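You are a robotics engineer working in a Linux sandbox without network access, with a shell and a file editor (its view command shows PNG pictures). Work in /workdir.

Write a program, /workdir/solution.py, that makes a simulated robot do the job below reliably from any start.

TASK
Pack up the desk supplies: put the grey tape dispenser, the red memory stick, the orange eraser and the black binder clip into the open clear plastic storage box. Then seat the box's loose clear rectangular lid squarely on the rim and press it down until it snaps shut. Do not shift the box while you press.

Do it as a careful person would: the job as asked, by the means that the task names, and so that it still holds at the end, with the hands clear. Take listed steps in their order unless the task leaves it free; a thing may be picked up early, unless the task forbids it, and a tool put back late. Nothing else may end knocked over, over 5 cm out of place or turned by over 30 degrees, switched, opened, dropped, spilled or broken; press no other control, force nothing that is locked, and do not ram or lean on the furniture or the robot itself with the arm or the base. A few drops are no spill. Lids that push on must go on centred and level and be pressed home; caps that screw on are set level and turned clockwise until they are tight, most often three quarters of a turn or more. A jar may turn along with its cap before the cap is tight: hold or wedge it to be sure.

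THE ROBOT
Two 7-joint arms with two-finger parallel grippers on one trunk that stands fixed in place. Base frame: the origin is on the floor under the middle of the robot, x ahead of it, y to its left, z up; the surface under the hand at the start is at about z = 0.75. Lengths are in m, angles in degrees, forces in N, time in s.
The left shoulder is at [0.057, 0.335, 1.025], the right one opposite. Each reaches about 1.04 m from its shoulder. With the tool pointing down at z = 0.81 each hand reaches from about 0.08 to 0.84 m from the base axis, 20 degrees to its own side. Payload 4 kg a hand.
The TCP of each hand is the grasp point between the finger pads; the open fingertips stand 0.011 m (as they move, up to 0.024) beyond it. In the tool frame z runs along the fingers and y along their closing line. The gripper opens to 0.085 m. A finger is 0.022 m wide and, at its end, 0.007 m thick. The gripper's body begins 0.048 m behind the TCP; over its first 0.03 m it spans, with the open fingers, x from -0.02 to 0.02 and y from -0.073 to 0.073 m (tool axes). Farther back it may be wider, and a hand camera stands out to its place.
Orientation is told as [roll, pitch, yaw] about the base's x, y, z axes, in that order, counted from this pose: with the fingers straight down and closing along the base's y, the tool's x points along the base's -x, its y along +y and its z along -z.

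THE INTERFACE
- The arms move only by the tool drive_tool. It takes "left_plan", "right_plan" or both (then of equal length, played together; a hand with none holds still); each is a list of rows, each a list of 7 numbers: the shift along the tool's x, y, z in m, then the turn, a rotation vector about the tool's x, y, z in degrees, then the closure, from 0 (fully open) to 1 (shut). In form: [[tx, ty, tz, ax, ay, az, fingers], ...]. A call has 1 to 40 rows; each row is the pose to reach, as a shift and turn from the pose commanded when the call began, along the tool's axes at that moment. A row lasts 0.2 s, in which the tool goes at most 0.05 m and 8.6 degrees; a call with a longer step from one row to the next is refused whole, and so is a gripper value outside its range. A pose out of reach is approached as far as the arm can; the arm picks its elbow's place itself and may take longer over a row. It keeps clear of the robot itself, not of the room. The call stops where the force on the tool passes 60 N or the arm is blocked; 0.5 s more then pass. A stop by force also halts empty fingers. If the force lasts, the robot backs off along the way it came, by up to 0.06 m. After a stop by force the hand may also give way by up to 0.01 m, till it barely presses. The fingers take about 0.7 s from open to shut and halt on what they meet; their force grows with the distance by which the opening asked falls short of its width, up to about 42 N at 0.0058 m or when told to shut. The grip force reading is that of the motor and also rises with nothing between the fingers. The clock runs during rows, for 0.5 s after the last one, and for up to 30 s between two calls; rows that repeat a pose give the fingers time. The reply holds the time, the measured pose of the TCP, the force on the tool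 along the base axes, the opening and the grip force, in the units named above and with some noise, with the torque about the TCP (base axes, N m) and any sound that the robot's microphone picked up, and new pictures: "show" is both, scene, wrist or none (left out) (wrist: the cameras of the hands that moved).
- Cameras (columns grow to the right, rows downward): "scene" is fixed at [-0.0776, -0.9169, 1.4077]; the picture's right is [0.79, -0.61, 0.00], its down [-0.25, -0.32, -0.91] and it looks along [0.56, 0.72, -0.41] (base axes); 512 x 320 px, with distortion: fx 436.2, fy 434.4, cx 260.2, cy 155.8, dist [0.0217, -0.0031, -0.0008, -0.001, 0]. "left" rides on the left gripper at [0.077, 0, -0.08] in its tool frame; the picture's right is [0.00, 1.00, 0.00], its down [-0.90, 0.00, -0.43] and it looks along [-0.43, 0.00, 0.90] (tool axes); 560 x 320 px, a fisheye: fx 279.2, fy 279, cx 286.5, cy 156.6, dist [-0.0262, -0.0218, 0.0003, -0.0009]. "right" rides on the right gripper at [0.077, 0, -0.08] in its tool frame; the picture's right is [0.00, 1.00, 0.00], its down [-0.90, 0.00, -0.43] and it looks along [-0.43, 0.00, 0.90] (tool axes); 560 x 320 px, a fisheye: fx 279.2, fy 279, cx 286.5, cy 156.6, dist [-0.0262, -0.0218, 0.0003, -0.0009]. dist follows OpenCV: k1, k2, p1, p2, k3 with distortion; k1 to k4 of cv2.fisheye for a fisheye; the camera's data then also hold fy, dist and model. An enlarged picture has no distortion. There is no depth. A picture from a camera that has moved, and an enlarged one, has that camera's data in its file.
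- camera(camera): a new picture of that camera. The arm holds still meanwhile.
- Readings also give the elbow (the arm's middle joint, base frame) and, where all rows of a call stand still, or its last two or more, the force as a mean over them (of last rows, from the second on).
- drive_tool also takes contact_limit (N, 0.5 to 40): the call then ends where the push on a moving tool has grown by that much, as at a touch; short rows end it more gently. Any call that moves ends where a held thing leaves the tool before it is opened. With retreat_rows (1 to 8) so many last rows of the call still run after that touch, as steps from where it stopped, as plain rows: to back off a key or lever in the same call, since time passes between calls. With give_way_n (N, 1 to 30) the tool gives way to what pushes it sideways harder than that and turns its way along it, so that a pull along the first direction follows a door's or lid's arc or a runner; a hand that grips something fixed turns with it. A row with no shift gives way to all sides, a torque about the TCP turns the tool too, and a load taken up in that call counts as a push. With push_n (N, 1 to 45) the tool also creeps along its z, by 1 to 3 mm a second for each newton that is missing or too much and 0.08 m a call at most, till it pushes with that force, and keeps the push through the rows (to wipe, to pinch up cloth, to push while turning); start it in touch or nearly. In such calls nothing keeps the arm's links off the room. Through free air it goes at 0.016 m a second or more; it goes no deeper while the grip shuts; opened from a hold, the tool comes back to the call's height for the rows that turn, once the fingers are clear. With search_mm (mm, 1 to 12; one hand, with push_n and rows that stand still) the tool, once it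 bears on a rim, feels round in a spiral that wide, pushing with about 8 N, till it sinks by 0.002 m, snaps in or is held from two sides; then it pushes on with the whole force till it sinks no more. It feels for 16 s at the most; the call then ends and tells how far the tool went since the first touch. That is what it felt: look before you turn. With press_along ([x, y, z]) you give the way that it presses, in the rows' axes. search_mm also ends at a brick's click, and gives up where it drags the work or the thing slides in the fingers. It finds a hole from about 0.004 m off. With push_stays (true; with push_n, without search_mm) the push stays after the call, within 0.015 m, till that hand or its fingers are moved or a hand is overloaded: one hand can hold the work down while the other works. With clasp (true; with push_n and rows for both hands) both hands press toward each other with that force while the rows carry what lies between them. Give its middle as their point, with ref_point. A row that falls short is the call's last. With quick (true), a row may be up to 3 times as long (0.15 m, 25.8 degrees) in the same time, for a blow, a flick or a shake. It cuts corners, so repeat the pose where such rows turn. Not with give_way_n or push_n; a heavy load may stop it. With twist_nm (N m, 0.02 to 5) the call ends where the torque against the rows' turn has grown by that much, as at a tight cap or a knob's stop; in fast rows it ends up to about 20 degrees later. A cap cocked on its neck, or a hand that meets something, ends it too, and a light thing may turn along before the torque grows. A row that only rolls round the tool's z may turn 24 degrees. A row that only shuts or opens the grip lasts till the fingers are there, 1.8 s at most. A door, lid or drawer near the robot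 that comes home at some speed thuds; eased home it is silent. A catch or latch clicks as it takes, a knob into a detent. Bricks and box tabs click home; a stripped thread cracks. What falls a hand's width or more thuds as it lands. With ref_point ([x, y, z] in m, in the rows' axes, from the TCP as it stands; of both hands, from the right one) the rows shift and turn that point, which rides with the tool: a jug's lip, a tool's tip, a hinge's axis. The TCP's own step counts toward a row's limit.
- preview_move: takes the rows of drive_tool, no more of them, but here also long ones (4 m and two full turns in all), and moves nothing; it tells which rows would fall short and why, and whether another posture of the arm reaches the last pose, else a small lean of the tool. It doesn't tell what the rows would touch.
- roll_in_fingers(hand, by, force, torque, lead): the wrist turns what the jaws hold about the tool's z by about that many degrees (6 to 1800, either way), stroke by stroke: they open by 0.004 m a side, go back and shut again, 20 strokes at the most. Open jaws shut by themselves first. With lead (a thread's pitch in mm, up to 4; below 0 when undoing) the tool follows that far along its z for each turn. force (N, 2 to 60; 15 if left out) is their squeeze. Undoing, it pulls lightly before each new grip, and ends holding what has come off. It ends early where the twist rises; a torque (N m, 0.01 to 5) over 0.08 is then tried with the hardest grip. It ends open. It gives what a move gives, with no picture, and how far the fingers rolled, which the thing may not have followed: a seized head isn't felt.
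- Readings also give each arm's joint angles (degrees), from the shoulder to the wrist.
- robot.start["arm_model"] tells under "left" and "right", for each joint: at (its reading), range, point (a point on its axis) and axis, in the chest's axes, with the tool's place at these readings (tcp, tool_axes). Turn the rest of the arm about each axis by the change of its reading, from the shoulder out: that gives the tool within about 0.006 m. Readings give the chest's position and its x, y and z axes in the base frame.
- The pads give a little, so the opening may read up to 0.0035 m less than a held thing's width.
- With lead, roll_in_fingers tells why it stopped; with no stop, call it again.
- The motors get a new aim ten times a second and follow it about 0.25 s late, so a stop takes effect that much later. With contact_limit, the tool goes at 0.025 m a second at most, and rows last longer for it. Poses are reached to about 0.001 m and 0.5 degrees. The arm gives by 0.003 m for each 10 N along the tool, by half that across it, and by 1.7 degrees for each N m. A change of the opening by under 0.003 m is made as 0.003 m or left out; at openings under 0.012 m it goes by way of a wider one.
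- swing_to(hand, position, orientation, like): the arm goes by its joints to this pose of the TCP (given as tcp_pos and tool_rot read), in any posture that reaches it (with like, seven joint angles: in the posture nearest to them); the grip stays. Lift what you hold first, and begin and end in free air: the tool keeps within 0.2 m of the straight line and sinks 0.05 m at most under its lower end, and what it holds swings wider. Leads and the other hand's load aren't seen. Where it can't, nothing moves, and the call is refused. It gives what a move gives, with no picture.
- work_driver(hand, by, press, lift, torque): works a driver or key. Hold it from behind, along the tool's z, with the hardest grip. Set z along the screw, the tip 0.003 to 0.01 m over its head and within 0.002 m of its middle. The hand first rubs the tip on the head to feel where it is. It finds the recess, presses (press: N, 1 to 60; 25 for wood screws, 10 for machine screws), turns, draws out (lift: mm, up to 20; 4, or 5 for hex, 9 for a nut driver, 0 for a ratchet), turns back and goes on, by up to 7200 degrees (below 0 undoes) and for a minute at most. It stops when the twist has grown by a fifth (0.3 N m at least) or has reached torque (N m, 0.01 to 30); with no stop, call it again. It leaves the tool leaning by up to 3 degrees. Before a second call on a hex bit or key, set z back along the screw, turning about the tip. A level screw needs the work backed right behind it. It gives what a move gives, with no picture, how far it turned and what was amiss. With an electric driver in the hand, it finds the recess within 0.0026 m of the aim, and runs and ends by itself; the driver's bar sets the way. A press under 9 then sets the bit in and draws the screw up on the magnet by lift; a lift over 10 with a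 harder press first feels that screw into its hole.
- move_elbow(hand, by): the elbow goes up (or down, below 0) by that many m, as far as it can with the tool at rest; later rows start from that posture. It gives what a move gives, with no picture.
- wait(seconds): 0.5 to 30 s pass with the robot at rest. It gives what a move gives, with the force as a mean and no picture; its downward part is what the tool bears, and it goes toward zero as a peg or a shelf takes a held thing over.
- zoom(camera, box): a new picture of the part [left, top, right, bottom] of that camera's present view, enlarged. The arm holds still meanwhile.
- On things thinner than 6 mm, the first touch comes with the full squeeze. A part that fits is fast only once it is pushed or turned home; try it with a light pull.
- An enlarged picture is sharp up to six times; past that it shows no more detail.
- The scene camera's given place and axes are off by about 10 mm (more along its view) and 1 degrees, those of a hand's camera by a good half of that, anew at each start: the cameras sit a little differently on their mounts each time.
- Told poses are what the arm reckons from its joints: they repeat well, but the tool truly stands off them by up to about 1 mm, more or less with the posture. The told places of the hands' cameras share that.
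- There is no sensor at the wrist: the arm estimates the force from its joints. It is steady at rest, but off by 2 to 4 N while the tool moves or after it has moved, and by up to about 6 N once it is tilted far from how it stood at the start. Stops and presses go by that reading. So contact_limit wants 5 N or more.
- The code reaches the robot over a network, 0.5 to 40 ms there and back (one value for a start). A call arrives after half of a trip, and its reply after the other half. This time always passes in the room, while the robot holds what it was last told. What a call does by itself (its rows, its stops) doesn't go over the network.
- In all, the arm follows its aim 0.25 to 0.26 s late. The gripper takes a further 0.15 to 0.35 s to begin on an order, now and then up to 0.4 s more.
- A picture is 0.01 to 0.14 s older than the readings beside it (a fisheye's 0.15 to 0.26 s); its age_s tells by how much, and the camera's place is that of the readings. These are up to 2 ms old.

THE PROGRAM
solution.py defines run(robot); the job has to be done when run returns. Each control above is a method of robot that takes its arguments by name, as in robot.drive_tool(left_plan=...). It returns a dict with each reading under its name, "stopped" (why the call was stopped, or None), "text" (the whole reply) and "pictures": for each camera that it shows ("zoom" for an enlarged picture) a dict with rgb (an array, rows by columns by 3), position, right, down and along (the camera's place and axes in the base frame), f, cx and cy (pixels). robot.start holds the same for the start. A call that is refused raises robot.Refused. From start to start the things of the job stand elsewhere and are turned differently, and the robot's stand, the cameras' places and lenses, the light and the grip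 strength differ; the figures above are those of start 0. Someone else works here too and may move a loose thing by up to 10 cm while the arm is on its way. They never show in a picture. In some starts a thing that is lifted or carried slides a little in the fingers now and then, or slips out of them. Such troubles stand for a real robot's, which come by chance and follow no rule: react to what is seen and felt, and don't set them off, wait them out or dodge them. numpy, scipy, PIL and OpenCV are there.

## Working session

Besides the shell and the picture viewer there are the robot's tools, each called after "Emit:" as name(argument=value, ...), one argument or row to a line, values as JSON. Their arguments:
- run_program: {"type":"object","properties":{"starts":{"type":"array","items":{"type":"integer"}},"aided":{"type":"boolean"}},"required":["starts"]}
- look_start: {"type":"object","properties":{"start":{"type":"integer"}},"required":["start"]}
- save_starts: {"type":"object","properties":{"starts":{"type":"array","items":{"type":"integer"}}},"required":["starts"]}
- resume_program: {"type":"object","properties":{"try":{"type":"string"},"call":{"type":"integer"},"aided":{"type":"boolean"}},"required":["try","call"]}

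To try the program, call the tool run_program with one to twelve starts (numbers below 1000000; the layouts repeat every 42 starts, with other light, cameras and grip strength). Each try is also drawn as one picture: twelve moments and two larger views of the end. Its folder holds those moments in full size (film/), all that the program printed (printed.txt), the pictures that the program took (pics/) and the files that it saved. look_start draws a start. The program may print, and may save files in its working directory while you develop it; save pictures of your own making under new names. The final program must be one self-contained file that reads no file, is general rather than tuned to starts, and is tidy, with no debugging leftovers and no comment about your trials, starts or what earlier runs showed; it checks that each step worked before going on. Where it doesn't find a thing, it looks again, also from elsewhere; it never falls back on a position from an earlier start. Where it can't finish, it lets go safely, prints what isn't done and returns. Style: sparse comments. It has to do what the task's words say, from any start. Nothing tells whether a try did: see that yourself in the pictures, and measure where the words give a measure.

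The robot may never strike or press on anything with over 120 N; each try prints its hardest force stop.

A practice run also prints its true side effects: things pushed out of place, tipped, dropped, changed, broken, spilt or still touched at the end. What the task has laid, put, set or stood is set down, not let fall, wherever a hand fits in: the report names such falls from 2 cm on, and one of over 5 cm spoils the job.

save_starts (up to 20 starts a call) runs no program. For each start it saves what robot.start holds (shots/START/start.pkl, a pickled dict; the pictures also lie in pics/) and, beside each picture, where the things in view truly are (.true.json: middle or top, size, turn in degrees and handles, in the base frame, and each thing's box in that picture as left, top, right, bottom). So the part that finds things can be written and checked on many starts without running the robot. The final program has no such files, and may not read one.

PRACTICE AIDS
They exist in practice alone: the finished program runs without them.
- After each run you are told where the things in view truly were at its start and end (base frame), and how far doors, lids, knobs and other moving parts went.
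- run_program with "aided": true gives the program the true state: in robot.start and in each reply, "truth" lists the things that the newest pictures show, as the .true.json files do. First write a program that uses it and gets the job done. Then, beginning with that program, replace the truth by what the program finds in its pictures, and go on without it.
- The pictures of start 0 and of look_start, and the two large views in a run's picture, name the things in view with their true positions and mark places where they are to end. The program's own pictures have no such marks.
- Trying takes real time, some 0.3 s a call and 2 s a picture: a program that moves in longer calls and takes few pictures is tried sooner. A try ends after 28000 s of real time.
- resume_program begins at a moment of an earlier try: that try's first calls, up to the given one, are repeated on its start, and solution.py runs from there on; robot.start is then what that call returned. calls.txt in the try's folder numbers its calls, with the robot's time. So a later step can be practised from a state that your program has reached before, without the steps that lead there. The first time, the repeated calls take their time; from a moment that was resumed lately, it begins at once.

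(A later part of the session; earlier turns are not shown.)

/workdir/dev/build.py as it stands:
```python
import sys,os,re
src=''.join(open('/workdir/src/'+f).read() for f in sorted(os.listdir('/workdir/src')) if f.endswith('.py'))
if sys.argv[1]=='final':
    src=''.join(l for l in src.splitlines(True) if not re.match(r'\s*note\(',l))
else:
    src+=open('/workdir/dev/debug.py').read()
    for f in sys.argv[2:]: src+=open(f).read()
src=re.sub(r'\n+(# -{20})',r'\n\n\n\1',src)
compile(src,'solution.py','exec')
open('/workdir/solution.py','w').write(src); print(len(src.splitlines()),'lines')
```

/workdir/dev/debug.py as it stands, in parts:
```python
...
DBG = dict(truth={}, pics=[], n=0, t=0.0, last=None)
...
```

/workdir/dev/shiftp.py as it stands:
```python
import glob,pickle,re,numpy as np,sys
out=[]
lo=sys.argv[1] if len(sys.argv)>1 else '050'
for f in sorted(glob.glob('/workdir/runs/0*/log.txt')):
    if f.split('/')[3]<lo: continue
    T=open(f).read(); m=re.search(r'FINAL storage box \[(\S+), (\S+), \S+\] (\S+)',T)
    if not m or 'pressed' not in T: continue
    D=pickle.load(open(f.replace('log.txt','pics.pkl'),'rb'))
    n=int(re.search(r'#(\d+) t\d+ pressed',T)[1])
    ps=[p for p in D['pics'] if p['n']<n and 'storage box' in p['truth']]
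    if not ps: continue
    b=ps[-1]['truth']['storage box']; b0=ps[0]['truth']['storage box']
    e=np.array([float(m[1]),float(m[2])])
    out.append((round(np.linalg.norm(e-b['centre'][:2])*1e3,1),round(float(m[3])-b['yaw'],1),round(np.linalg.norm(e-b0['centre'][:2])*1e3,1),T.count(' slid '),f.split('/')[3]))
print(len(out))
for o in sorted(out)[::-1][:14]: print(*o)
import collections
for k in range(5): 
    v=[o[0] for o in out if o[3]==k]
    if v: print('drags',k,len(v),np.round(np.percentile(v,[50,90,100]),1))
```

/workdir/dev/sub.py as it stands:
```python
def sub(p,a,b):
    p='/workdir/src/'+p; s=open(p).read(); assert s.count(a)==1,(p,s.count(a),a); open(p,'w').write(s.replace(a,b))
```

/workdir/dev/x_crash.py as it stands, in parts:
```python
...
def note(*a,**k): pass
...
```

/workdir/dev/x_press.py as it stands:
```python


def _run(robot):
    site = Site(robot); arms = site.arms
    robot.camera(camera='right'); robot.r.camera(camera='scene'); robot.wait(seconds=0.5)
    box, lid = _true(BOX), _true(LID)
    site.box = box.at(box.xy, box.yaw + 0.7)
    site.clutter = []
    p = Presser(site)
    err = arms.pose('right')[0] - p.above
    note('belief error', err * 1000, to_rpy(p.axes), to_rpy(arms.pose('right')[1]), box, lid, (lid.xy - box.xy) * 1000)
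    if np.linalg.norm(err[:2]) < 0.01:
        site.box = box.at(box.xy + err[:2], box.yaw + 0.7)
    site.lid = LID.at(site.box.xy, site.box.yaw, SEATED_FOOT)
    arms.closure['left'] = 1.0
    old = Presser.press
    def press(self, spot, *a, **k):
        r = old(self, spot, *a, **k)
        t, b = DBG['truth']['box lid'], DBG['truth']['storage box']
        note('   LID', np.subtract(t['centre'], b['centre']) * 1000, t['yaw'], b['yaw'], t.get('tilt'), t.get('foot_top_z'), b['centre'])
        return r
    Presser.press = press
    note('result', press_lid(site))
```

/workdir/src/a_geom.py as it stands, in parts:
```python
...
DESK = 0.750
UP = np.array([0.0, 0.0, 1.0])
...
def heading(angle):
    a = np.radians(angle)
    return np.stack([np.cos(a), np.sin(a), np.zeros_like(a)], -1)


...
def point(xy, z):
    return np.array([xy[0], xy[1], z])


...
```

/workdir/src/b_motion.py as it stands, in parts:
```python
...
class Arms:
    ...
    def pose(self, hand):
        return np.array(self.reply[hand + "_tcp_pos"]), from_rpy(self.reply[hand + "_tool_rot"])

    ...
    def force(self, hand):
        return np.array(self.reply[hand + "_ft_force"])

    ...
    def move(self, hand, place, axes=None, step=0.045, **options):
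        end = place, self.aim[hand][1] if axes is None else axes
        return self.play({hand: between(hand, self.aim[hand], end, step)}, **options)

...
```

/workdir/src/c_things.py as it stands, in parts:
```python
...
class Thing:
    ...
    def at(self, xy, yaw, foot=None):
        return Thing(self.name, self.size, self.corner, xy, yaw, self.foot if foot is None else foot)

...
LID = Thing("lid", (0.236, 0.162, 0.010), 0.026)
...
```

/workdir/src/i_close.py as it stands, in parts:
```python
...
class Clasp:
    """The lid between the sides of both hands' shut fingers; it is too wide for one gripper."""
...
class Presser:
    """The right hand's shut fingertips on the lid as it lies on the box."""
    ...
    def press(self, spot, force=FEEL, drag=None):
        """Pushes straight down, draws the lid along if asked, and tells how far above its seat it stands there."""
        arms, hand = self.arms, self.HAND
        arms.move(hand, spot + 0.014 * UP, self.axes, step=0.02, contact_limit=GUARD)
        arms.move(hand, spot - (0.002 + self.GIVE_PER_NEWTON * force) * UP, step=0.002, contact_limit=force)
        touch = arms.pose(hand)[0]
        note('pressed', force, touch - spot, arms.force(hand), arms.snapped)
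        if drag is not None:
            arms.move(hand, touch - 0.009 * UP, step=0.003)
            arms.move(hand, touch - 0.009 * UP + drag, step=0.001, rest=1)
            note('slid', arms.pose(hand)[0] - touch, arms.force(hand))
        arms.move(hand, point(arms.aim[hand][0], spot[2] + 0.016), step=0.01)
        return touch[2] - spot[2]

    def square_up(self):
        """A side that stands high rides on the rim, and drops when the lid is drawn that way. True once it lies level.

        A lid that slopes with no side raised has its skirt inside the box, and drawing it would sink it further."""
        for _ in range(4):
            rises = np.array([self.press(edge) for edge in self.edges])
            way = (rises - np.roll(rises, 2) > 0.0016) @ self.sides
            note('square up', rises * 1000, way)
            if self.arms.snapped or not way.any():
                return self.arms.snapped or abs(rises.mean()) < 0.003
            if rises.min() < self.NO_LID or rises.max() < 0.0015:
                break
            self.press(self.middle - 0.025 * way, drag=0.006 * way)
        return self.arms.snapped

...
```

```bash
cd /workdir && cp -r src src_bak091 && cat dev/sub.py && PYTHONPATH=dev python - <<'E'
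from sub import sub
sub('src/i_close.py','''        if drag is not None:
            arms.move(hand, touch - 0.009 * UP, step=0.003)
            arms.move(hand, touch - 0.009 * UP + drag, step=0.001, rest=1)
            note('slid', arms.pose(hand)[0] - touch, arms.force(hand))
        arms.move(hand, point(arms.aim[hand][0], spot[2] + 0.016), step=0.01)
        return touch[2] - spot[2]
''','''        if drag is not None:
            self.draw(touch, drag)
        arms.move(hand, point(arms.aim[hand][0], spot[2] + 0.016), step=0.01)
        return touch[2] - spot[2]

    def draw(self, touch, drag):
        """Leans on the lid and draws it in small steps, no farther than asked, or the box would come along."""
        arms, hand, length = self.arms, self.HAND, np.linalg.norm(drag)
        for lead in np.arange(0.0, length + 0.006, 0.001):
            arms.move(hand, touch - 0.009 * UP + lead * drag / length, step=0.003, rest=1)
            note('  lead', lead * 1000, (arms.pose(hand)[0] - touch) * 1000, arms.force(hand))
            if (arms.pose(hand)[0] - touch) @ drag / length > length - 0.0005:
                break
        note('slid', arms.pose(hand)[0] - touch, arms.force(hand))
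''')
sub('src/i_close.py','''        for _ in range(4):
            rises''','''        for length in (0.0025, 0.003, 0.004, 0.005, 0.005, 0.005):
            rises''')
sub('src/i_close.py','drag=0.006 * way)','drag=length * way / np.linalg.norm(way))')
E
python dev/build.py dev dev/x_press.py
```

```text
def sub(p,a,b):
    p='/workdir/src/'+p; s=open(p).read(); assert s.count(a)==1,(p,s.count(a),a); open(p,'w').write(s.replace(a,b))
1808 linesTraceback (most recent call last):
  File "<stdin>", line 2, in <module>
  File "/workdir/dev/sub.py", line 2, in sub
    p='/workdir/src/'+p; s=open(p).read(); assert s.count(a)==1,(p,s.count(a),a); open(p,'w').write(s.replace(a,b))
                           ~~~~^^^
FileNotFoundError: [Errno 2] No such file or directory: '/workdir/src/src/i_close.py'
```

```bash
cd /workdir && PYTHONPATH=dev python - <<'E'
from sub import sub
sub('i_close.py','''        if drag is not None:
            arms.move(hand, touch - 0.009 * UP, step=0.003)
            arms.move(hand, touch - 0.009 * UP + drag, step=0.001, rest=1)
            note('slid', arms.pose(hand)[0] - touch, arms.force(hand))
        arms.move(hand, point(arms.aim[hand][0], spot[2] + 0.016), step=0.01)
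        return touch[2] - spot[2]
''','''        if drag is not None:
            self.draw(touch, drag)
        arms.move(hand, point(arms.aim[hand][0], spot[2] + 0.016), step=0.01)
        return touch[2] - spot[2]

    def draw(self, touch, drag):
        """Leans on the lid and draws it in small steps, no farther than asked, or the box would come along."""
        arms, hand, length = self.arms, self.HAND, np.linalg.norm(drag)
        for lead in np.arange(0.0, length + 0.006, 0.001):
            arms.move(hand, touch - 0.009 * UP + lead * drag / length, step=0.003, rest=1)
            note('  lead', lead * 1000, (arms.pose(hand)[0] - touch) * 1000, arms.force(hand))
            if (arms.pose(hand)[0] - touch) @ drag / length > length - 0.0005:
                break
        note('slid', arms.pose(hand)[0] - touch, arms.force(hand))
''')
sub('i_close.py','''        for _ in range(4):
            rises''','''        for length in (0.0025, 0.003, 0.004, 0.005, 0.005, 0.005):
            rises''')
sub('i_close.py','drag=0.006 * way)','drag=length * way / np.linalg.norm(way))')
E
python dev/build.py dev dev/x_press.py
```

```text
1816 lines
```

Emit:
resume_program(
  try="runs/089_start504634",
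  call=180,
  aided=true,
)

```text
start 504634: the program ran to its end; ended at 513 s after 45 calls; force stops 0; side effects: none; picture: runs/092_start504634/film.png
truly, at the start (base frame, m): tape dispenser middle [0.686, -0.383, 0.786], turned -35.0 degrees; storage box middle [0.79, -0.05, 0.801], turned 41.0 degrees; memory stick middle [0.618, 0.122, 0.755], turned 2.0 degrees; eraser middle [0.556, -0.078, 0.756], turned 114.0 degrees; binder clip middle [0.595, 0.231, 0.758], turned 125.0 degrees
truly, at the end (base frame, m): tape dispenser middle [0.752, -0.039, 0.79], turned 41.0 degrees; storage box middle [0.791, -0.05, 0.801], turned 41.0 degrees; memory stick middle [0.867, -0.02, 0.759], turned -24.0 degrees; eraser middle [0.813, -0.071, 0.76], turned -48.0 degrees; binder clip middle [0.781, -0.109, 0.762], turned 42.0 degrees; box lid middle [0.791, -0.05, 0.851], turned -139.0 degrees; torn wrapper middle [1.016, -0.015, 0.757], its own corners [[0.978, -0.04, 0.751], [1.045, -0.04, 0.767], [1.054, 0.01, 0.753], [0.985, 0.013, 0.77]], 89% lying open; stapler arm middle [1.091, 0.058, 0.795], turned to -22.0 degrees (shut -22.0, open 0.0); stapler middle [1.092, 0.06, 0.763], turned -104.0 degrees; tissue pack middle [1.122, -0.052, 0.783]; display headset middle [0.845, 0.584, 0.792], turned -60.0 degrees; file rack middle [0.993, -0.414, 0.891], turned -86.0 degrees
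truly, parts that move: stapler arm turns from -22 (shut) to 0 (open) degrees: -22 at the start, -22 to -22 on the way, -22 at the end; clip box lid turns from 0 (shut) to 150 (open) degrees: -0 at the start, -0 to -0 on the way, -0 at the end
calls 44 pics 1 cpu 0
```

```bash
cd /workdir; grep -v SAYS runs/092_start504634/log.txt | grep -v 'TRUE [tme]' | grep -v 'TRUE bi'| cut -c1-220
```

```text
#2 t424 belief error [-0.898 -0.266 0.037] [0 30 -159] [-0.3 30.1 -159] <storag 0.790,-0.050,41 err 0.0,0.0,0.0> <lid 0.788,-0.050,-139 err 0.0,0.0,0.0> [-2 0]
#5 t430 pressed 5 [0.0005 0.0008 0.00274] [-2.3 1.2 2.1] False
#6 t431    LID [-1 0 53] -139 41 2 [0.845, 0.864] [0.79, -0.05, 0.801]
#8 t437 pressed 5 [0.000102 -9.2e-05 0.000337] [-2.9 1.4 2.6] False
#9 t438    LID [-1 0 53] -139 41 2 [0.845, 0.864] [0.79, -0.05, 0.801]
#11 t445 pressed 5 [-3.86e-05 0.000168 0.00124] [-2.1 1.8 1.8] False
#12 t446    LID [-1 0 53] -139 41 2 [0.845, 0.864] [0.79, -0.05, 0.801]
#14 t452 pressed 5 [-0.000602 -0.000307 0.00264] [-2.2 0.2 2.6] False
#15 t453    LID [-1 0 53] -139 41 2 [0.845, 0.864] [0.79, -0.05, 0.801]
#17 t460 pressed 5 [0.000338 0.000532 0.00414] [-3.3 0.7 3.3] False
#18 t460    LID [0 0 53] -139 41 2 [0.845, 0.864] [0.79, -0.05, 0.801]
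#18 t460 square up [0.337 1.24 2.64 4.14] [-0.0814 -1.41 0]
#20 t467 pressed 5 [-0.000235 -0.000396 0.00154] [-2.2 2.3 3.2] False
#21 t468   lead 0.0000 [0.1 0.1 -0.5] [-5.6 0.5 11]
#22 t469   lead 1.0000 [0.2 0 -0.5] [-4.9 1.5 10.8]
#23 t470   lead 2 [0.3 -0.1 -0.5] [-4.2 2.6 10.5]
#24 t471   lead 3 [0.2 -0.2 -0.8] [-3.2 3.7 10.5]
#25 t472   lead 4 [0.2 -0.4 -0.8] [-2.5 4.8 10]
#26 t473   lead 5 [0.2 -0.6 -0.9] [-1.8 5.7 9.6]
#27 t473    TRUE box lid [0.79, -0.051, 0.851] -139 tilt 0 [0.846, 0.856]
#27 t474   lead 6 [-0.4 -2.6 -2.2] [-3 4.8 8.3]
#27 t474 slid [-0.0004 -0.0026 -0.0022] [-3 4.8 8.3]
#28 t475    LID [0 -1 50] -139 41 0 [0.846, 0.856] [0.79, -0.05, 0.801]
#30 t480 pressed 5 [-0.000398 -0.000692 -6.3e-05] [-2.9 1.9 2.2] True
#31 t481    LID [0 -1 50] -139 41 0 [0.846, 0.856] [0.79, -0.05, 0.801]
#33 t488 pressed 5 [-3.86e-05 0.000368 -0.000263] [-3.2 1.2 1.5] True
#34 t489    LID [0 -1 50] -139 41 0 [0.846, 0.856] [0.79, -0.05, 0.801]
#36 t496 pressed 5 [0.000298 9.25e-05 -0.000263] [-2.3 0.6 1.5] True
#37 t496    LID [0 -1 50] -139 41 0 [0.846, 0.856] [0.79, -0.05, 0.801]
#39 t503 pressed 5 [-0.000462 0.000932 -0.000163] [-2.9 0.3 1.6] True
#40 t504    LID [0 -1 50] -139 41 0 [0.846, 0.856] [0.79, -0.05, 0.801]
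#40 t504 square up [-0.063 -0.263 -0.263 -0.163] [0 0 0]
#42 t511 pressed 20 [0.0015 -9.98e-05 -0.000263] [-2.9 0.7 3.7] True
#43 t512    LID [0 0 50] -139 41 0 [0.846, 0.856] [0.791, -0.05, 0.801]
#44 t512 result True
#999 t0 FINAL box lid [0.791, -0.05, 0.851] -139.0 0 [0.846, 0.856]
#999 t0 FINAL storage box [0.791, -0.05, 0.801] 41.0 0 [0.75, 0.852]
```

```bash
cd /workdir && cat > dev/x_off.py <<'E'


_bring = Clasp.bring
def bring(self, target):
    if target.foot > DESK:
        rng = np.random.default_rng(int(abs(self.site.box.xy[0]) * 1e7) % 100000)
        off = heading(rng.uniform(0, 360))[:2] * rng.uniform(0.002, 0.004)
        note('OFFSET', off * 1000)
        target = target.at(target.xy + off, target.yaw, target.foot)
    return _bring(self, target)
Clasp.bring = bring
_press = Presser.press
def press(self, spot, *a, **k):
    r = _press(self, spot, *a, **k)
    t, b = DBG['truth']['box lid'], DBG['truth']['storage box']
    note('   LID', np.subtract(t['centre'], b['centre']) * 1000, t['yaw'], b['yaw'], t.get('tilt'), t.get('foot_top_z'), b['centre'])
    return r
Presser.press = press
E
python dev/build.py dev dev/x_off.py
```

```text
1811 lines
```

Emit:
run_program(
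  starts=[5599,604361,498645,796698,315200,421255,154918,105953],
  aided=true,
)

```text
start 5599: the program ran to its end; ended at 709 s after 311 calls; force stops 0; side effects: none; picture: runs/093_start5599/film.png
truly, at the start (base frame, m): tape dispenser middle [0.497, -0.207, 0.786], turned -74.0 degrees; storage box middle [0.748, -0.036, 0.801], turned 93.0 degrees; memory stick middle [0.702, 0.354, 0.755], turned 109.0 degrees; eraser middle [0.594, 0.037, 0.756], turned -16.0 degrees; binder clip middle [0.653, 0.177, 0.758], turned 107.0 degrees
truly, at the end (base frame, m): tape dispenser middle [0.715, -0.063, 0.79], turned 93.0 degrees; storage box middle [0.753, -0.041, 0.801], turned 93.0 degrees; memory stick middle [0.781, 0.026, 0.759], turned -86.0 degrees; eraser middle [0.782, -0.073, 0.76], turned 4.0 degrees; binder clip middle [0.791, 0.002, 0.77], turned 86.0 degrees; clear report folder cover flap middle [0.643, -0.626, 0.754], turned to -0.0 degrees (shut 0.0, open 180.0); report folder middle [0.643, -0.627, 0.753], turned 90.0 degrees; display book cover flap middle [0.667, -0.763, 0.768], turned to -0.0 degrees (shut 0.0, open 180.0); display headset middle [0.795, 0.634, 0.792], turned -60.0 degrees; display book middle [0.668, -0.762, 0.764], turned -162.0 degrees
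truly, parts that move: clear report folder cover flap turns from 0 (shut) to 180 (open) degrees: -0 at the start, -0 to -0 on the way, -0 at the end; display book cover flap turns from 0 (shut) to 180 (open) degrees: -0 at the start, -0 to -0 on the way, -0 at the end; stapler arm turns from -22 (shut) to 0 (open) degrees: -22 at the start, -22 to -22 on the way, -22 at the end; clip box lid turns from 0 (shut) to 150 (open) degrees: -0 at the start, -0 to -0 on the way, -0 at the end
The box is packed and shut.
calls 311 pics 46 cpu 38

start 604361: the program ran to its end; ended at 434 s after 192 calls; force stops 0; side effects: none; picture: runs/093_start604361/film.png
truly, at the start (base frame, m): tape dispenser middle [0.664, -0.442, 0.786], turned -179.0 degrees; storage box middle [0.671, -0.053, 0.801], turned 69.0 degrees; memory stick middle [0.554, 0.32, 0.755], turned 101.0 degrees; eraser middle [0.525, -0.244, 0.756], turned -65.0 degrees; binder clip middle [0.618, 0.177, 0.758], turned 125.0 degrees
truly, at the end (base frame, m): tape dispenser middle [0.628, -0.062, 0.79], turned 70.0 degrees; storage box middle [0.67, -0.053, 0.801], turned 69.0 degrees; memory stick middle [0.722, 0.007, 0.759], turned 161.0 degrees; eraser middle [0.705, -0.058, 0.76], turned 159.0 degrees; binder clip middle [0.72, -0.026, 0.762], turned 71.0 degrees; clear report folder cover flap middle [0.643, -0.626, 0.754], turned to -0.0 degrees (shut 0.0, open 180.0); report folder middle [0.643, -0.627, 0.753], turned 90.0 degrees; display headset middle [0.795, 0.634, 0.792], turned -60.0 degrees; display book cover flap middle [0.666, -0.763, 0.768], turned to -0.0 degrees (shut 0.0, open 180.0); display book middle [0.668, -0.762, 0.764], turned -162.0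 degrees
truly, parts that move: clear report folder cover flap turns from 0 (shut) to 180 (open) degrees: -0 at the start, -0 to -0 on the way, -0 at the end; display book cover flap turns from 0 (shut) to 180 (open) degrees: -0 at the start, -0 to -0 on the way, -0 at the end; stapler arm turns from -22 (shut) to 0 (open) degrees: -22 at the start, -22 to -22 on the way, -22 at the end; clip box lid turns from 0 (shut) to 150 (open) degrees: -0 at the start, -0 to -0 on the way, -0 at the end; left cable flap turns from 0 (shut) to 100 (open) degrees: -0 at the start, -0 to -0 on the way, -0 at the end
The box is packed and shut.
calls 192 pics 42 cpu 36

start 498645: the program ran to its end; ended at 546 s after 240 calls; force stops 0; side effects: none; picture: runs/093_start498645/film.png
truly, at the start (base frame, m): tape dispenser middle [0.633, -0.425, 0.786], turned -9.0 degrees; storage box middle [0.588, -0.091, 0.801], turned -3.0 degrees; memory stick middle [0.603, 0.085, 0.755], turned -19.0 degrees; eraser middle [0.558, -0.221, 0.756], turned -102.0 degrees; binder clip middle [0.522, 0.379, 0.758], turned -127.0 degrees
truly, at the end (base frame, m): tape dispenser middle [0.566, -0.128, 0.79], turned -4.0 degrees; storage box middle [0.589, -0.092, 0.801], turned -3.0 degrees; memory stick middle [0.657, -0.065, 0.759], turned -83.0 degrees; eraser middle [0.565, -0.061, 0.76], turned 87.0 degrees; binder clip middle [0.619, -0.057, 0.762], turned 180.0 degrees; clear report folder cover flap middle [0.643, -0.726, 0.754], turned to -0.0 degrees (shut 0.0, open 180.0); display headset middle [0.795, 0.534, 0.792], turned -60.0 degrees; report folder middle [0.643, -0.727, 0.753], turned 90.0 degrees
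truly, parts that move: clear report folder cover flap turns from 0 (shut) to 180 (open) degrees: -0 at the start, -0 to -0 on the way, -0 at the end; stapler arm turns from -22 (shut) to 0 (open) degrees: -22 at the start, -22 to -22 on the way, -22 at the end; clip box lid turns from 0 (shut) to 150 (open) degrees: -0 at the start, -0 to -0 on the way, -0 at the end; left cable flap turns from 0 (shut) to 100 (open) degrees: -0 at the start, -0 to -0 on the way, -0 at the end
The box is packed and shut.
calls 240 pics 49 cpu 40

start 796698: the program ran to its end; ended at 424 s after 187 calls; force stops 0; side effects: none; picture: runs/093_start796698/film.png
truly, at the start (base frame, m): tape dispenser middle [0.507, -0.267, 0.786], turned 55.0 degrees; storage box middle [0.768, -0.091, 0.801], turned -104.0 degrees; memory stick middle [0.518, 0.179, 0.755], turned 144.0 degrees; eraser middle [0.588, -0.011, 0.756], turned 78.0 degrees; binder clip middle [0.578, 0.447, 0.758], turned -168.0 degrees
truly, at the end (base frame, m): tape dispenser middle [0.726, -0.106, 0.79], turned -104.0 degrees; storage box middle [0.767, -0.091, 0.801], turned -104.0 degrees; memory stick middle [0.812, -0.026, 0.759], turned 138.0 degrees; eraser middle [0.802, -0.113, 0.76], turned -103.0 degrees; binder clip middle [0.81, -0.064, 0.766], turned 76.0 degrees; clear report folder cover flap middle [0.643, -0.676, 0.754], turned to -0.0 degrees (shut 0.0, open 180.0); report folder middle [0.643, -0.677, 0.753], turned 90.0 degrees; display headset middle [0.795, 0.584, 0.792], turned -60.0 degrees; display book cover flap middle [0.666, -0.813, 0.768], turned to -0.0 degrees (shut 0.0, open 180.0); display book middle [0.668, -0.812, 0.764], turned -162.0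 degrees
truly, parts that move: clear report folder cover flap turns from 0 (shut) to 180 (open) degrees: -0 at the start, -0 to -0 on the way, -0 at the end; display book cover flap turns from 0 (shut) to 180 (open) degrees: -0 at the start, -0 to -0 on the way, -0 at the end; stapler arm turns from -22 (shut) to 0 (open) degrees: -22 at the start, -22 to -22 on the way, -22 at the end; clip box lid turns from 0 (shut) to 150 (open) degrees: -0 at the start, -0 to -0 on the way, -0 at the end; left cable flap turns from 0 (shut) to 100 (open) degrees: -0 at the start, -0 to -0 on the way, -0 at the end
The box is packed and shut.
calls 187 pics 42 cpu 31

start 315200: the program ran to its end; ended at 528 s after 233 calls; force stops 0; side effects: none; picture: runs/093_start315200/film.png
truly, at the start (base frame, m): tape dispenser middle [0.729, -0.435, 0.786], turned 35.0 degrees; storage box middle [0.676, -0.025, 0.801], turned 81.0 degrees; memory stick middle [0.579, 0.19, 0.755], turned -171.0 degrees; eraser middle [0.591, -0.219, 0.756], turned -27.0 degrees; binder clip middle [0.584, 0.27, 0.758], turned 114.0 degrees
truly, at the end (base frame, m): tape dispenser middle [0.635, -0.047, 0.79], turned -98.0 degrees; storage box middle [0.676, -0.025, 0.801], turned 81.0 degrees; memory stick middle [0.707, 0.047, 0.759], turned 164.0 degrees; eraser middle [0.709, -0.003, 0.76], turned 172.0 degrees; binder clip middle [0.705, -0.062, 0.762], turned 79.0 degrees; clear report folder cover flap middle [0.693, -0.676, 0.754], turned to -0.0 degrees (shut 0.0, open 180.0); report folder middle [0.693, -0.677, 0.753], turned 90.0 degrees; display headset middle [0.845, 0.584, 0.792], turned -60.0 degrees
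truly, parts that move: clear report folder cover flap turns from 0 (shut) to 180 (open) degrees: -0 at the start, -0 to -0 on the way, -0 at the end; stapler arm turns from -22 (shut) to 0 (open) degrees: -22 at the start, -22 to -22 on the way, -22 at the end; clip box lid turns from 0 (shut) to 150 (open) degrees: -0 at the start, -0 to -0 on the way, -0 at the end; display book cover flap turns from 0 (shut) to 180 (open) degrees: -0 at the start, -0 to -0 on the way, -0 at the end
The box is packed and shut.
calls 233 pics 48 cpu 35

start 421255: the program ran to its end; ended at 538 s after 226 calls; force stops 0; side effects: none; picture: runs/093_start421255/film.png
truly, at the start (base frame, m): tape dispenser middle [0.529, -0.268, 0.786], turned 76.0 degrees; storage box middle [0.762, 0.023, 0.801], turned 23.0 degrees; memory stick middle [0.533, 0.156, 0.755], turned -77.0 degrees; eraser middle [0.599, 0.042, 0.756], turned -81.0 degrees; binder clip middle [0.695, 0.391, 0.758], turned 91.0 degrees
truly, at the end (base frame, m): tape dispenser middle [0.763, -0.018, 0.79], turned 22.0 degrees; storage box middle [0.765, 0.023, 0.801], turned 23.0 degrees; memory stick middle [0.82, 0.079, 0.759], turned 92.0 degrees; eraser middle [0.74, 0.055, 0.76], turned -161.0 degrees; clear report folder cover flap middle [0.643, -0.626, 0.754], turned to -0.0 degrees (shut 0.0, open 180.0); report folder middle [0.643, -0.627, 0.753], turned 90.0 degrees; display headset middle [0.795, 0.634, 0.792], turned -60.0 degrees; display book cover flap middle [0.666, -0.763, 0.768], turned to -0.0 degrees (shut 0.0, open 180.0); display book middle [0.668, -0.762, 0.764], turned -162.0 degrees
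truly, parts that move: clear report folder cover flap turns from 0 (shut) to 180 (open) degrees: -0 at the start, -0 to -0 on the way, -0 at the end; display book cover flap turns from 0 (shut) to 180 (open) degrees: -0 at the start, -0 to -0 on the way, -0 at the end; stapler arm turns from -22 (shut) to 0 (open) degrees: -22 at the start, -22 to -22 on the way, -22 at the end; clip box lid turns from 0 (shut) to 150 (open) degrees: -0 at the start, -0 to -0 on the way, -0 at the end; left cable flap turns from 0 (shut) to 100 (open) degrees: -0 at the start, -0 to -0 on the way, -0 at the end
The box is packed and shut.
calls 226 pics 48 cpu 42

start 154918: the program ran to its end; ended at 520 s after 235 calls; force stops 0; side effects: none; picture: runs/093_start154918/film.png
truly, at the start (base frame, m): tape dispenser middle [0.515, -0.36, 0.786], turned 70.0 degrees; storage box middle [0.785, -0.089, 0.801], turned -174.0 degrees; memory stick middle [0.549, 0.062, 0.755], turned 32.0 degrees; eraser middle [0.758, -0.228, 0.756], turned -150.0 degrees; binder clip middle [0.672, 0.202, 0.758], turned -102.0 degrees
truly, at the end (base frame, m): tape dispenser middle [0.768, -0.128, 0.79], turned 4.0 degrees; storage box middle [0.786, -0.089, 0.801], turned -174.0 degrees; memory stick middle [0.857, -0.057, 0.759], turned 75.0 degrees; eraser middle [0.801, -0.054, 0.76], turned 111.0 degrees; binder clip middle [0.782, -0.062, 0.769], turned 170.0 degrees; display headset middle [0.795, 0.534, 0.792], turned -60.0 degrees; clear report folder cover flap middle [0.643, -0.726, 0.754], turned to -0.0 degrees (shut 0.0, open 180.0); report folder middle [0.643, -0.727, 0.753], turned 90.0 degrees
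truly, parts that move: clear report folder cover flap turns from 0 (shut) to 180 (open) degrees: -0 at the start, -0 to -0 on the way, -0 at the end; stapler arm turns from -22 (shut) to 0 (open) degrees: -22 at the start, -22 to -22 on the way, -22 at the end; clip box lid turns from 0 (shut) to 150 (open) degrees: -0 at the start, -0 to -0 on the way, -0 at the end; left cable flap turns from 0 (shut) to 100 (open) degrees: -0 at the start, -0 to -0 on the way, -0 at the end
The box is packed and shut.
calls 235 pics 49 cpu 33

start 105953: the program ran to its end; ended at 481 s after 210 calls; force stops 0; side effects: none; picture: runs/093_start105953/film.png
truly, at the start (base frame, m): tape dispenser middle [0.652, -0.303, 0.786], turned 20.0 degrees; storage box middle [0.79, -0.07, 0.801], turned -175.0 degrees; memory stick middle [0.561, 0.136, 0.755], turned -70.0 degrees; eraser middle [0.631, -0.186, 0.756], turned 73.0 degrees; binder clip middle [0.557, 0.345, 0.758], turned -42.0 degrees
truly, at the end (base frame, m): tape dispenser middle [0.777, -0.109, 0.79], turned 3.0 degrees; storage box middle [0.791, -0.071, 0.801], turned -176.0 degrees; memory stick middle [0.866, -0.034, 0.759], turned -107.0 degrees; eraser middle [0.787, -0.042, 0.76], turned 97.0 degrees; binder clip middle [0.842, -0.037, 0.766], turned -18.0 degrees; clear report folder cover flap middle [0.643, -0.676, 0.754], turned to -0.0 degrees (shut 0.0, open 180.0); report folder middle [0.643, -0.677, 0.753], turned 90.0 degrees; display headset middle [0.795, 0.584, 0.792], turned -60.0 degrees; display book cover flap middle [0.666, -0.813, 0.768], turned to -0.0 degrees (shut 0.0, open 180.0); display book middle [0.668, -0.812, 0.764], turned -162.0 degrees
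truly, parts that move: clear report folder cover flap turns from 0 (shut) to 180 (open) degrees: -0 at the start, -0 to -0 on the way, -0 at the end; display book cover flap turns from 0 (shut) to 180 (open) degrees: -0 at the start, -0 to -0 on the way, -0 at the end; stapler arm turns from -22 (shut) to 0 (open) degrees: -22 at the start, -22 to -22 on the way, -22 at the end; clip box lid turns from 0 (shut) to 150 (open) degrees: -0 at the start, -0 to -0 on the way, -0 at the end; left cable flap turns from 0 (shut) to 100 (open) degrees: -0 at the start, -0 to -0 on the way, -0 at the end
The box is packed and shut.
calls 210 pics 47 cpu 38
```

```bash
cd /workdir && cp final_v6.py solution.py; python dev/shiftp.py 093; for d in runs/093_*; do echo == $d; grep -E 'OFFSET|square up|slid ' $d/log.txt | cut -c1-120; grep -m1 ' LID ' $d/log.txt; grep ' LID ' $d/log.txt | tail -1; done
```

```text
8
5.7 0.0 7.1 4 093_start5599
3.0 0.0 3.0 1 093_start421255
1.4 0.0 1.0 2 093_start154918
1.0 0.0 1.4 2 093_start498645
1.0 0.0 1.0 1 093_start796698
1.0 -1.0 1.4 1 093_start105953
0.0 0.0 1.0 1 093_start604361
0.0 0.0 0.0 2 093_start315200
drags 1 4 [1.  2.4 3. ]
drags 2 3 [1.  1.3 1.4]
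drags 4 1 [5.7 5.7 5.7]
== runs/093_start105953
#158 t367 OFFSET [0.845 2.17]
#182 t423 square up [2.54 0.937 1.94 4.34] [0.0845 -0.996 0]
#192 t437 slid [0.0011 -0.0034 -0.0014] [-0.6 3.8 7.9]
#205 t469 square up [-0.263 -0.263 -0.163 -0.363] [0 0 0]
#170 t394    LID [0 3 53] -175 -175 2 [0.847, 0.862] [0.79, -0.071, 0.801]
#208 t476    LID [0 0 50] -176 -176 0 [0.846, 0.856] [0.791, -0.071, 0.801]
== runs/093_start154918
#162 t369 OFFSET [2.4 -2.47]
#186 t424 square up [3.74 6.24 6.34 3.64] [-1.1 0.886 0]
#194 t435 slid [-0.0022 0.001 -0.0005] [1.4 -3.3 8.1]
#207 t465 square up [1.64 5.14 5.74 2.94] [-1.1 0.886 0]
#217 t477 slid [-0.0039 0.0025 -0.0027] [1.7 -3.3 7.2]
#230 t508 square up [0.537 0.337 0.337 0.437] [0 0 0]
#174 t396    LID [2 -2 55] -173 -174 3 [0.844, 0.869] [0.785, -0.09, 0.801]
#233 t515    LID [0 1 50] -174 -174 0 [0.846, 0.856] [0.786, -0.089, 0.801]
== runs/093_start315200
#161 t380 OFFSET [-0.832 -3.27]
#185 t433 square up [5.94 5.74 3.34 3.04] [-0.84 1.14 0]
#195 t446 slid [-0.0024 0.0044 -0.003] [1.7 -1.3 9]
#208 t476 square up [0.836 3.84 3.34 1.74] [-1.14 -0.84 0]
#215 t486 slid [-0.0024 -0.0017 -0.0021] [-0.4 -0.4 7.2]
#228 t516 square up [0.236 0.236 0.236 0.136] [0 0 0]
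#173 t405    LID [3 -4 55] -98 81 3 [0.844, 0.869] [0.676, -0.025, 0.801]
#231 t523    LID [-1 0 50] -99 81 0 [0.846, 0.856] [0.676, -0.025, 0.801]
== runs/093_start421255
#173 t422 OFFSET [-1.36 2.96]
#197 t478 square up [2.21 -0.192 2.11 4.61] [0.389 -0.921 0]
#208 t493 slid [0.0027 -0.0017 -0.0005] [-1.5 4.9 9.4]
#221 t525 square up [-0.192 0.00816 0.208 -0.0918] [0 0 0]
#185 t448    LID [-1 4 52] -157 23 3 [0.844, 0.862] [0.762, 0.023, 0.801]
#224 t533    LID [0 0 50] -158 23 0 [0.846, 0.856] [0.765, 0.023, 0.801]
== runs/093_start498645
#171 t394 OFFSET [-3.18 -1.6]
#195 t450 square up [6.24 4.74 0.436 2.84] [1.05 0.945 0]
#202 t460 slid [0.0021 0.0022 -0.001] [-3.9 -2.6 14.4]
#215 t491 square up [4.74 2.24 0.036 2.24] [0.999 -0.0537 0]
#222 t502 slid [0.0037 0.0002 -0.003] [-3 0 10.6]
#235 t535 square up [-1.06 -0.964 -0.964 -1.06] [0 0 0]
#183 t422    LID [-5 -1 54] 177 -3 2 [0.844, 0.866] [0.588, -0.092, 0.801]
#238 t542    LID [0 0 49] 177 -3 0 [0.845, 0.855] [0.589, -0.092, 0.801]
== runs/093_start5599
#140 t331 OFFSET [3.18 -1.08]
#164 t386 square up [5.76 5.76 3.16 2.46] [-1.05 0.95 0]
#173 t398 slid [-0.0015 0.0014 -0.0002] [2.7 -4.5 10]
#186 t429 square up [4.76 2.06 -0.24 2.06] [-0.0484 0.999 0]
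#193 t439 slid [-0.0002 0.0026 -0.0051] [-1.5 -2.5 4.9]
#206 t472 square up [-1.24 -1.44 -1.54 -1.34] [0 0 0]
#238 t557 OFFSET [2.61 0.335]
#262 t613 square up [2.06 4.56 2.26 -0.14] [-0.999 -0.049 0]
#271 t624 slid [-0.0031 -0.0002 0] [2.8 0.8 9.1]
#284 t655 square up [1.96 4.46 1.96 -0.14] [-0.999 -0.049 0]
#293 t666 slid [-0.0029 -0.0008 0] [1.4 -0.7 7.7]
#306 t697 square up [-0.0402 -0.0402 -0.14 0.0598] [0 0 0]
#152 t357    LID [5 -2 55] -87 93 3 [0.844, 0.869] [0.749, -0.037, 0.801]
#309 t705    LID [-1 0 50] -88 93 0 [0.846, 0.856] [0.753, -0.041, 0.801]
== runs/093_start604361
#141 t326 OFFSET [0.951 1.91]
#165 t380 square up [3.04 5.44 5.74 2.84] [-1.29 -0.58 0]
#174 t391 slid [-0.0032 -0.0014 -0.0016] [0.7 1.7 7.5]
#187 t422 square up [-0.164 -0.264 -0.064 -0.164] [0 0 0]
#153 t352    LID [3 1 55] -111 69 3 [0.844, 0.869] [0.67, -0.053, 0.801]
#190 t429    LID [0 0 50] -111 69 0 [0.846, 0.856] [0.67, -0.053, 0.801]
== runs/093_start796698
#136 t314 OFFSET [2.94 0.0197]
#160 t369 square up [2.06 4.46 2.36 -0.44] [-0.972 0.234 0]
#169 t380 slid [-0.0026 0.0004 -0.0002] [2.7 -0.3 9.6]
#182 t412 square up [-0.14 -0.34 -0.24 -0.24] [0 0 0]
#148 t340    LID [5 -1 52] -103 -104 3 [0.844, 0.862] [0.766, -0.091, 0.801]
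#185 t419    LID [-1 0 50] -103 -104 0 [0.846, 0.856] [0.767, -0.091, 0.801]
```

```bash
cd /workdir && sed -n '/#186 /,/#262 /p' runs/093_start5599/log.txt | grep -v 'TRUE [tme]' | grep -v 'TRUE bi' | grep -v 'changed by as much' | cut -c1-200; echo; grep -n 'clip' runs/093_start421255/log.txt | tail -6 | cut -c1-200; sed -n '/#197 /,/#209 /p' runs/093_start421255/log.txt | grep -v SAYS | cut -c1-160
```

```text
#186 t429    LID [7 -1 52] -87 93 2 [0.845, 0.862] [0.749, -0.037, 0.801]
#186 t429 square up [4.76 2.06 -0.24 2.06] [-0.0484 0.999 0]
#188 t434 pressed 5 [0.000326 8.03e-05 0.00346] [-2.1 -1.1 0.2] False
#189 t435   lead 0.0000 [0.1 0.1 -2.2] [-3 0 5.8]
#190 t436   lead 1.0000 [0.2 0.1 -2.2] [-2.9 0.1 5.9]
#191 t437   lead 2 [0.3 0.3 -2.2] [-2.9 -0.8 6.2]
#192 t438   lead 3 [0.5 0.6 -2.2] [-2.4 -1.4 6.1]
#193 t438    TRUE box lid [0.757, -0.037, 0.85] -87 tilt 0 [0.845, 0.855]
#193 t439   lead 4 [-0.2 2.6 -5.1] [-1.5 -2.5 4.9]
#193 t439 slid [-0.0002 0.0026 -0.0051] [-1.5 -2.5 4.9]
#194 t440    LID [8 0 49] -87 93 0 [0.845, 0.855] [0.749, -0.037, 0.801]
#196 t447 pressed 5 [-0.000531 -0.000302 -0.00124] [-1.3 -1.1 2.1] False
#197 t448    LID [8 0 49] -87 93 0 [0.845, 0.855] [0.749, -0.037, 0.801]
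#199 t455 pressed 5 [0.000478 0.000131 -0.00144] [-1.6 -1.8 0.8] False
#200 t456    LID [9 0 49] -87 93 0 [0.845, 0.855] [0.749, -0.037, 0.801]
#202 t463 pressed 5 [-0.000695 -0.000578 -0.00154] [-0.9 -0.4 2.4] False
#203 t464    LID [9 0 49] -87 93 0 [0.845, 0.855] [0.749, -0.037, 0.801]
#205 t471 pressed 5 [-4.48e-06 0.000288 -0.00134] [0.6 -1.5 0.6] False
#206 t472    LID [9 0 49] -87 93 0 [0.845, 0.855] [0.749, -0.037, 0.801]
#206 t472 square up [-1.24 -1.44 -1.54 -1.34] [0 0 0]
#208 t479 pressed 20 [0.000937 0.00071 -0.00154] [-2.3 -2.6 1.1] False
#209 t480    LID [11 1 49] -87 93 0 [0.845, 0.855] [0.749, -0.037, 0.801]
#211 t480    TRUE box lid [0.763, -0.035, 0.85] -87 tilt 1 [0.842, 0.858]
#211 t486 pressed 38 [0.00184 0.00091 -0.00164] [-1.4 -2.7 4.2] False
#212 t487    LID [13 2 49] -87 93 1 [0.842, 0.859] [0.75, -0.037, 0.801]
#215 t490 outline right <lid 0.759,-0.040,93 err -3.5,-5.1,-0.3> 0.6636
#220 t504    TRUE storage box [0.75, -0.042, 0.801] 92 tilt 0 [0.75, 0.852]
#220 t504    TRUE box lid [0.763, -0.04, 0.85] -88 tilt 1 [0.842, 0.858]
#220 t506 clasp 0.0091 [2.5 7 0.9] [-0.6 -6.2 1.4] <lid 0.759,-0.040,93 err -3.5,-0.1,0.7>
#221 t506    PREVIEW every row is in reach
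#222 t506    TRUE box lid [0.764, -0.041, 0.884] -87 tilt 16 [0.854, 0.915]
#222 t507 clasp 0.0093 [1.8 3.6 -0.7] [1 -3.9 0.5] <lid 0.759,-0.040,93 err -4.5,0.9,-0.3>
#223 t507    TRUE box lid [0.696, 0.299, 0.884] -89 tilt 16 [0.854, 0.915]
#223 t513 clasp 0.0089 [2.6 4.9 1.8] [-0.1 -6.1 -1.3] <lid 0.692,0.300,90 err -3.7,1.0,-0.8>
#224 t513    TRUE box lid [0.696, 0.299, 0.765] -90 tilt 6 [0.75, 0.781]
#224 t519 clasp 0.0092 [1.8 4.1 2.5] [0.3 -5.3 2.9] <lid 0.692,0.300,90 err -3.7,1.0,0.2>
#225 t519    TRUE box lid [0.696, 0.3, 0.755] -90 tilt 0 [0.75, 0.76]
#225 t521 clasp 0.0092 [2.3 5.6 0.9] [0 -6.8 2.4] <lid 0.692,0.300,90 err -3.7,0.0,0.2>
#230 t531 outline right <storag 0.752,-0.042,93 err 1.2,-0.8,-0.2> 0.8868
#233 t537 outline left <lid 0.696,0.300,90 err -0.3,1.4,0.2> 0.9091
#233 t537 lid plan 0.0202 ([0.752 -0.0418] 92.81 0.8460 ((0 0.2360 0.0000 0) {'left': np.float64(18.0), 'right': np.float64(30.0)}))
#236 t549 moved? <lid 0.695,0.300,90 err -1.0,1.5,0.0> 0.4636 0.4727 0.0010
#238 t557 clasp 0.0089 [2.4 5.1 1.7] [-1.3 -5.1 2.1] <lid 0.696,0.300,90 err -0.3,-0.6,0.2>
#238 t557 OFFSET [2.61 0.335]
#239 t557    PREVIEW every row is in reach
#240 t557    TRUE box lid [0.696, 0.3, 0.885] -90 tilt 0 [0.879, 0.891]
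#240 t559 clasp 0.0089 [2.5 6 -1.2] [-1.5 -5.3 -0.2] <lid 0.696,0.300,90 err -0.3,0.4,0.2>
#241 t559    TRUE box lid [0.756, -0.041, 0.884] -88 tilt 1 [0.878, 0.89]
#241 t566 clasp 0.0092 [0.5 6.2 -0.1] [0.9 -3.4 -0.5] <lid 0.755,-0.041,93 err -1.2,-0.5,0.8>
#242 t566    TRUE box lid [0.756, -0.042, 0.861] -88 tilt 1 [0.855, 0.867]
#242 t567 clasp 0.0088 [2.6 4.7 2.2] [-1 -4 -0.2] <lid 0.755,-0.041,93 err -1.2,0.5,0.8>
#243 t567    TRUE box lid [0.757, -0.042, 0.856] -88 tilt 3 [0.844, 0.868]
#243 t569 clasp 0.0094 [2.4 4.9 5.6] [-0.2 -6 3.3] <lid 0.755,-0.041,93 err -2.2,0.5,0.8>
#244 t569    TRUE box lid [0.756, -0.041, 0.853] -88 tilt 3 [0.844, 0.862]
#249 t582 pressed 5 [0.000643 0.00079 0.00226] [-0.4 -1.6 2.4] False
#250 t583    LID [5 0 52] -88 93 3 [0.844, 0.862] [0.751, -0.041, 0.801]
#252 t589 pressed 5 [-7.91e-05 -0.00012 0.00206] [-1.2 -0.1 2.1] False
#253 t590    LID [5 0 52] -88 93 3 [0.844, 0.862] [0.751, -0.041, 0.801]
#255 t596 pressed 5 [0.000183 -0.000159 0.00456] [0.3 -0.7 2.1] False
#256 t597    LID [6 0 52] -88 93 3 [0.844, 0.862] [0.751, -0.041, 0.801]
#258 t604 pressed 5 [-0.000434 -0.000101 0.00226] [-0.9 0.1 1.2] False
#259 t605    LID [6 0 52] -88 93 3 [0.844, 0.862] [0.751, -0.041, 0.801]
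#261 t612 pressed 5 [0.000104 -0.000662 -0.00014] [0.8 -0.3 1.8] False
#262 t613    LID [7 0 52] -88 93 3 [0.844, 0.862] [0.751, -0.041, 0.801]

76:#122 t297 in hand binder clip 0 0.6932 0.3911 -179.5 0.7500 True
78:#124 t298    TRUE binder clip [0.698, 0.391, 0.885] 91 tilt 0 [0.877, 0.894]
79:#125 t300    TRUE binder clip [0.776, 0.06, 0.899] 22 tilt 28 [0.878, 0.92]
81:#127 t303    TRUE binder clip [0.789, 0.059, 0.777] 22 tilt 28 [0.756, 0.798]
83:#128 t308    TRUE binder clip [0.791, 0.058, 0.766] 18 tilt 22 [0.751, 0.781]
84:#131 t314 close look binder clip <binder 0.791,0.058,109 err 0.1,0.1,1.1> 0.2351
#197 t478    LID [-1 5 52] -157 23 3 [0.844, 0.862] [0.762, 0.023, 0.801]
#197 t478 square up [2.21 -0.192 2.11 4.61] [0.389 -0.921 0]
#199 t484 pressed 5 [5.05e-05 -0.000698 0.00121] [-0.4 1.7 2] False
#200 t485   lead 0.0000 [0.5 0.4 -0.4] [-2.5 0.2 9.9]
#201 t486   lead 1.0000 [0.7 0.7 -0.4] [-2.6 1 10]
#202 t487   lead 2 [0.8 0.7 -0.4] [-3 1.5 9.9]
#203 t488   lead 3 [1 0.6 -0.4] [-3.1 2.2 10]
#204 t489   lead 4 [1.1 0.5 -0.4] [-3.3 2.9 9.8]
#205 t490   lead 5 [1.4 0.2 -0.7] [-3.5 3.5 9.8]
#206 t491   lead 6 [1.6 0 -0.7] [-3.7 3.8 10]
#207 t492   lead 7 [1.8 -0.2 -0.7] [-3.7 4.2 9.9]
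#208 t493   lead 8 [2.7 -1.7 -0.5] [-1.5 4.9 9.4]
#208 t493 slid [0.0027 -0.0017 -0.0005] [-1.5 4.9 9.4]
#209 t493    TRUE box lid [0.763, 0.022, 0.851] -157 tilt 0 [0.846, 0.856]
```

```bash
cd /workdir && PYTHONPATH=dev python - <<'E'
from sub import sub
sub('i_close.py','''        for length in (0.0025, 0.003, 0.004, 0.005, 0.005, 0.005):
            rises = np.array([self.press(edge) for edge in self.edges])
            way = (rises - np.roll(rises, 2) > 0.0016) @ self.sides
''','''        nudged = 0.004 * np.maximum(0, -self.sides @ self.axes[:, 2])  # each touch of leaning fingers moves the lid
        for length in (0.0022, 0.003, 0.004, 0.005, 0.005):
            rises = np.array([self.press(edge) for edge in self.edges])
            raised = rises - np.roll(rises, 2) > 0.0016
            way = raised @ self.sides
''')
sub('i_close.py','drag=length * way / np.linalg.norm(way))','drag=raised * (length + nudged) @ self.sides)')
E
sed -n '/^class Presser/,/^def press_lid/p' src/i_close.py
sed -i 's/rng.uniform(0, 360)/rng.uniform(-60, 60) + 180 * (rng.uniform() < 0.3)/' dev/x_off.py
python - <<'E'
import numpy as np
raised=np.array([True,False,False,True]); nudged=np.array([0,0,0.002,0.001]); sides=np.array([[1,0,0],[0,1,0],[-1,0,0],[0,-1,0.]])
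print(raised * (0.0022 + nudged) @ sides)
E
python dev/build.py dev dev/x_off.py
```

```text
class Presser:
    """The right hand's shut fingertips on the lid as it lies on the box."""

    HAND, FEEL, GIVE_PER_NEWTON, NO_LID = "right", 5.0, 0.001, -0.005

    def __init__(self, site):
        self.arms = site.arms
        self.sides = heading(site.box.yaw + np.arange(0.0, 360, 90))
        middle = point(site.box.xy, SEATED_FOOT + LID.size[2])
        spots = np.vstack([middle, middle + self.sides * np.array([[0.075], [0.05], [0.075], [0.05]])])
        _, _, (self.middle, *self.edges), self.above, self.axes = best_touch(self.HAND, spots, 0.0, site.clutter)

    def press(self, spot, force=FEEL, drag=None):
        """Pushes straight down, draws the lid along if asked, and tells how far above its seat it stands there."""
        arms, hand = self.arms, self.HAND
        arms.move(hand, spot + 0.014 * UP, self.axes, step=0.02, contact_limit=GUARD)
        arms.move(hand, spot - (0.002 + self.GIVE_PER_NEWTON * force) * UP, step=0.002, contact_limit=force)
        touch = arms.pose(hand)[0]
        note('pressed', force, touch - spot, arms.force(hand), arms.snapped)
        if drag is not None:
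            self.draw(touch, drag)
        arms.move(hand, point(arms.aim[hand][0], spot[2] + 0.016), step=0.01)
        return touch[2] - spot[2]

    def draw(self, touch, drag):
        """Leans on the lid and draws it in small steps, no farther than asked, or the box would come along."""
        arms, hand, length = self.arms, self.HAND, np.linalg.norm(drag)
        for lead in np.arange(0.0, length + 0.006, 0.001):
            arms.move(hand, touch - 0.009 * UP + lead * drag / length, step=0.003, rest=1)
            note('  lead', lead * 1000, (arms.pose(hand)[0] - touch) * 1000, arms.force(hand))
            if (arms.pose(hand)[0] - touch) @ drag / length > length - 0.0005:
                break
        note('slid', arms.pose(hand)[0] - touch, arms.force(hand))

    def square_up(self):
        """A side that stands high rides on the rim, and drops when the lid is drawn that way. True once it lies level.

        A lid that slopes with no side raised has its skirt inside the box, and drawing it would sink it further."""
        nudged = 0.004 * np.maximum(0, -self.sides @ self.axes[:, 2])  # each touch of leaning fingers moves the lid
        for length in (0.0022, 0.003, 0.004, 0.005, 0.005):
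            rises = np.array([self.press(edge) for edge in self.edges])
            raised = rises - np.roll(rises, 2) > 0.0016
            way = raised @ self.sides
            note('square up', rises * 1000, way)
            if self.arms.snapped or not way.any():
                return self.arms.snapped or abs(rises.mean()) < 0.003
            if rises.min() < self.NO_LID or rises.max() < 0.0015:
                break
            self.press(self.middle - 0.025 * way, drag=raised * (length + nudged) @ self.sides)
        return self.arms.snapped

    def push_home(self):
        return any(self.press(self.middle, force) < 0.005 and self.arms.snapped for force in (20, 38))


def press_lid(site):
[ 0.0022 -0.0032  0.    ]
1813 lines
```

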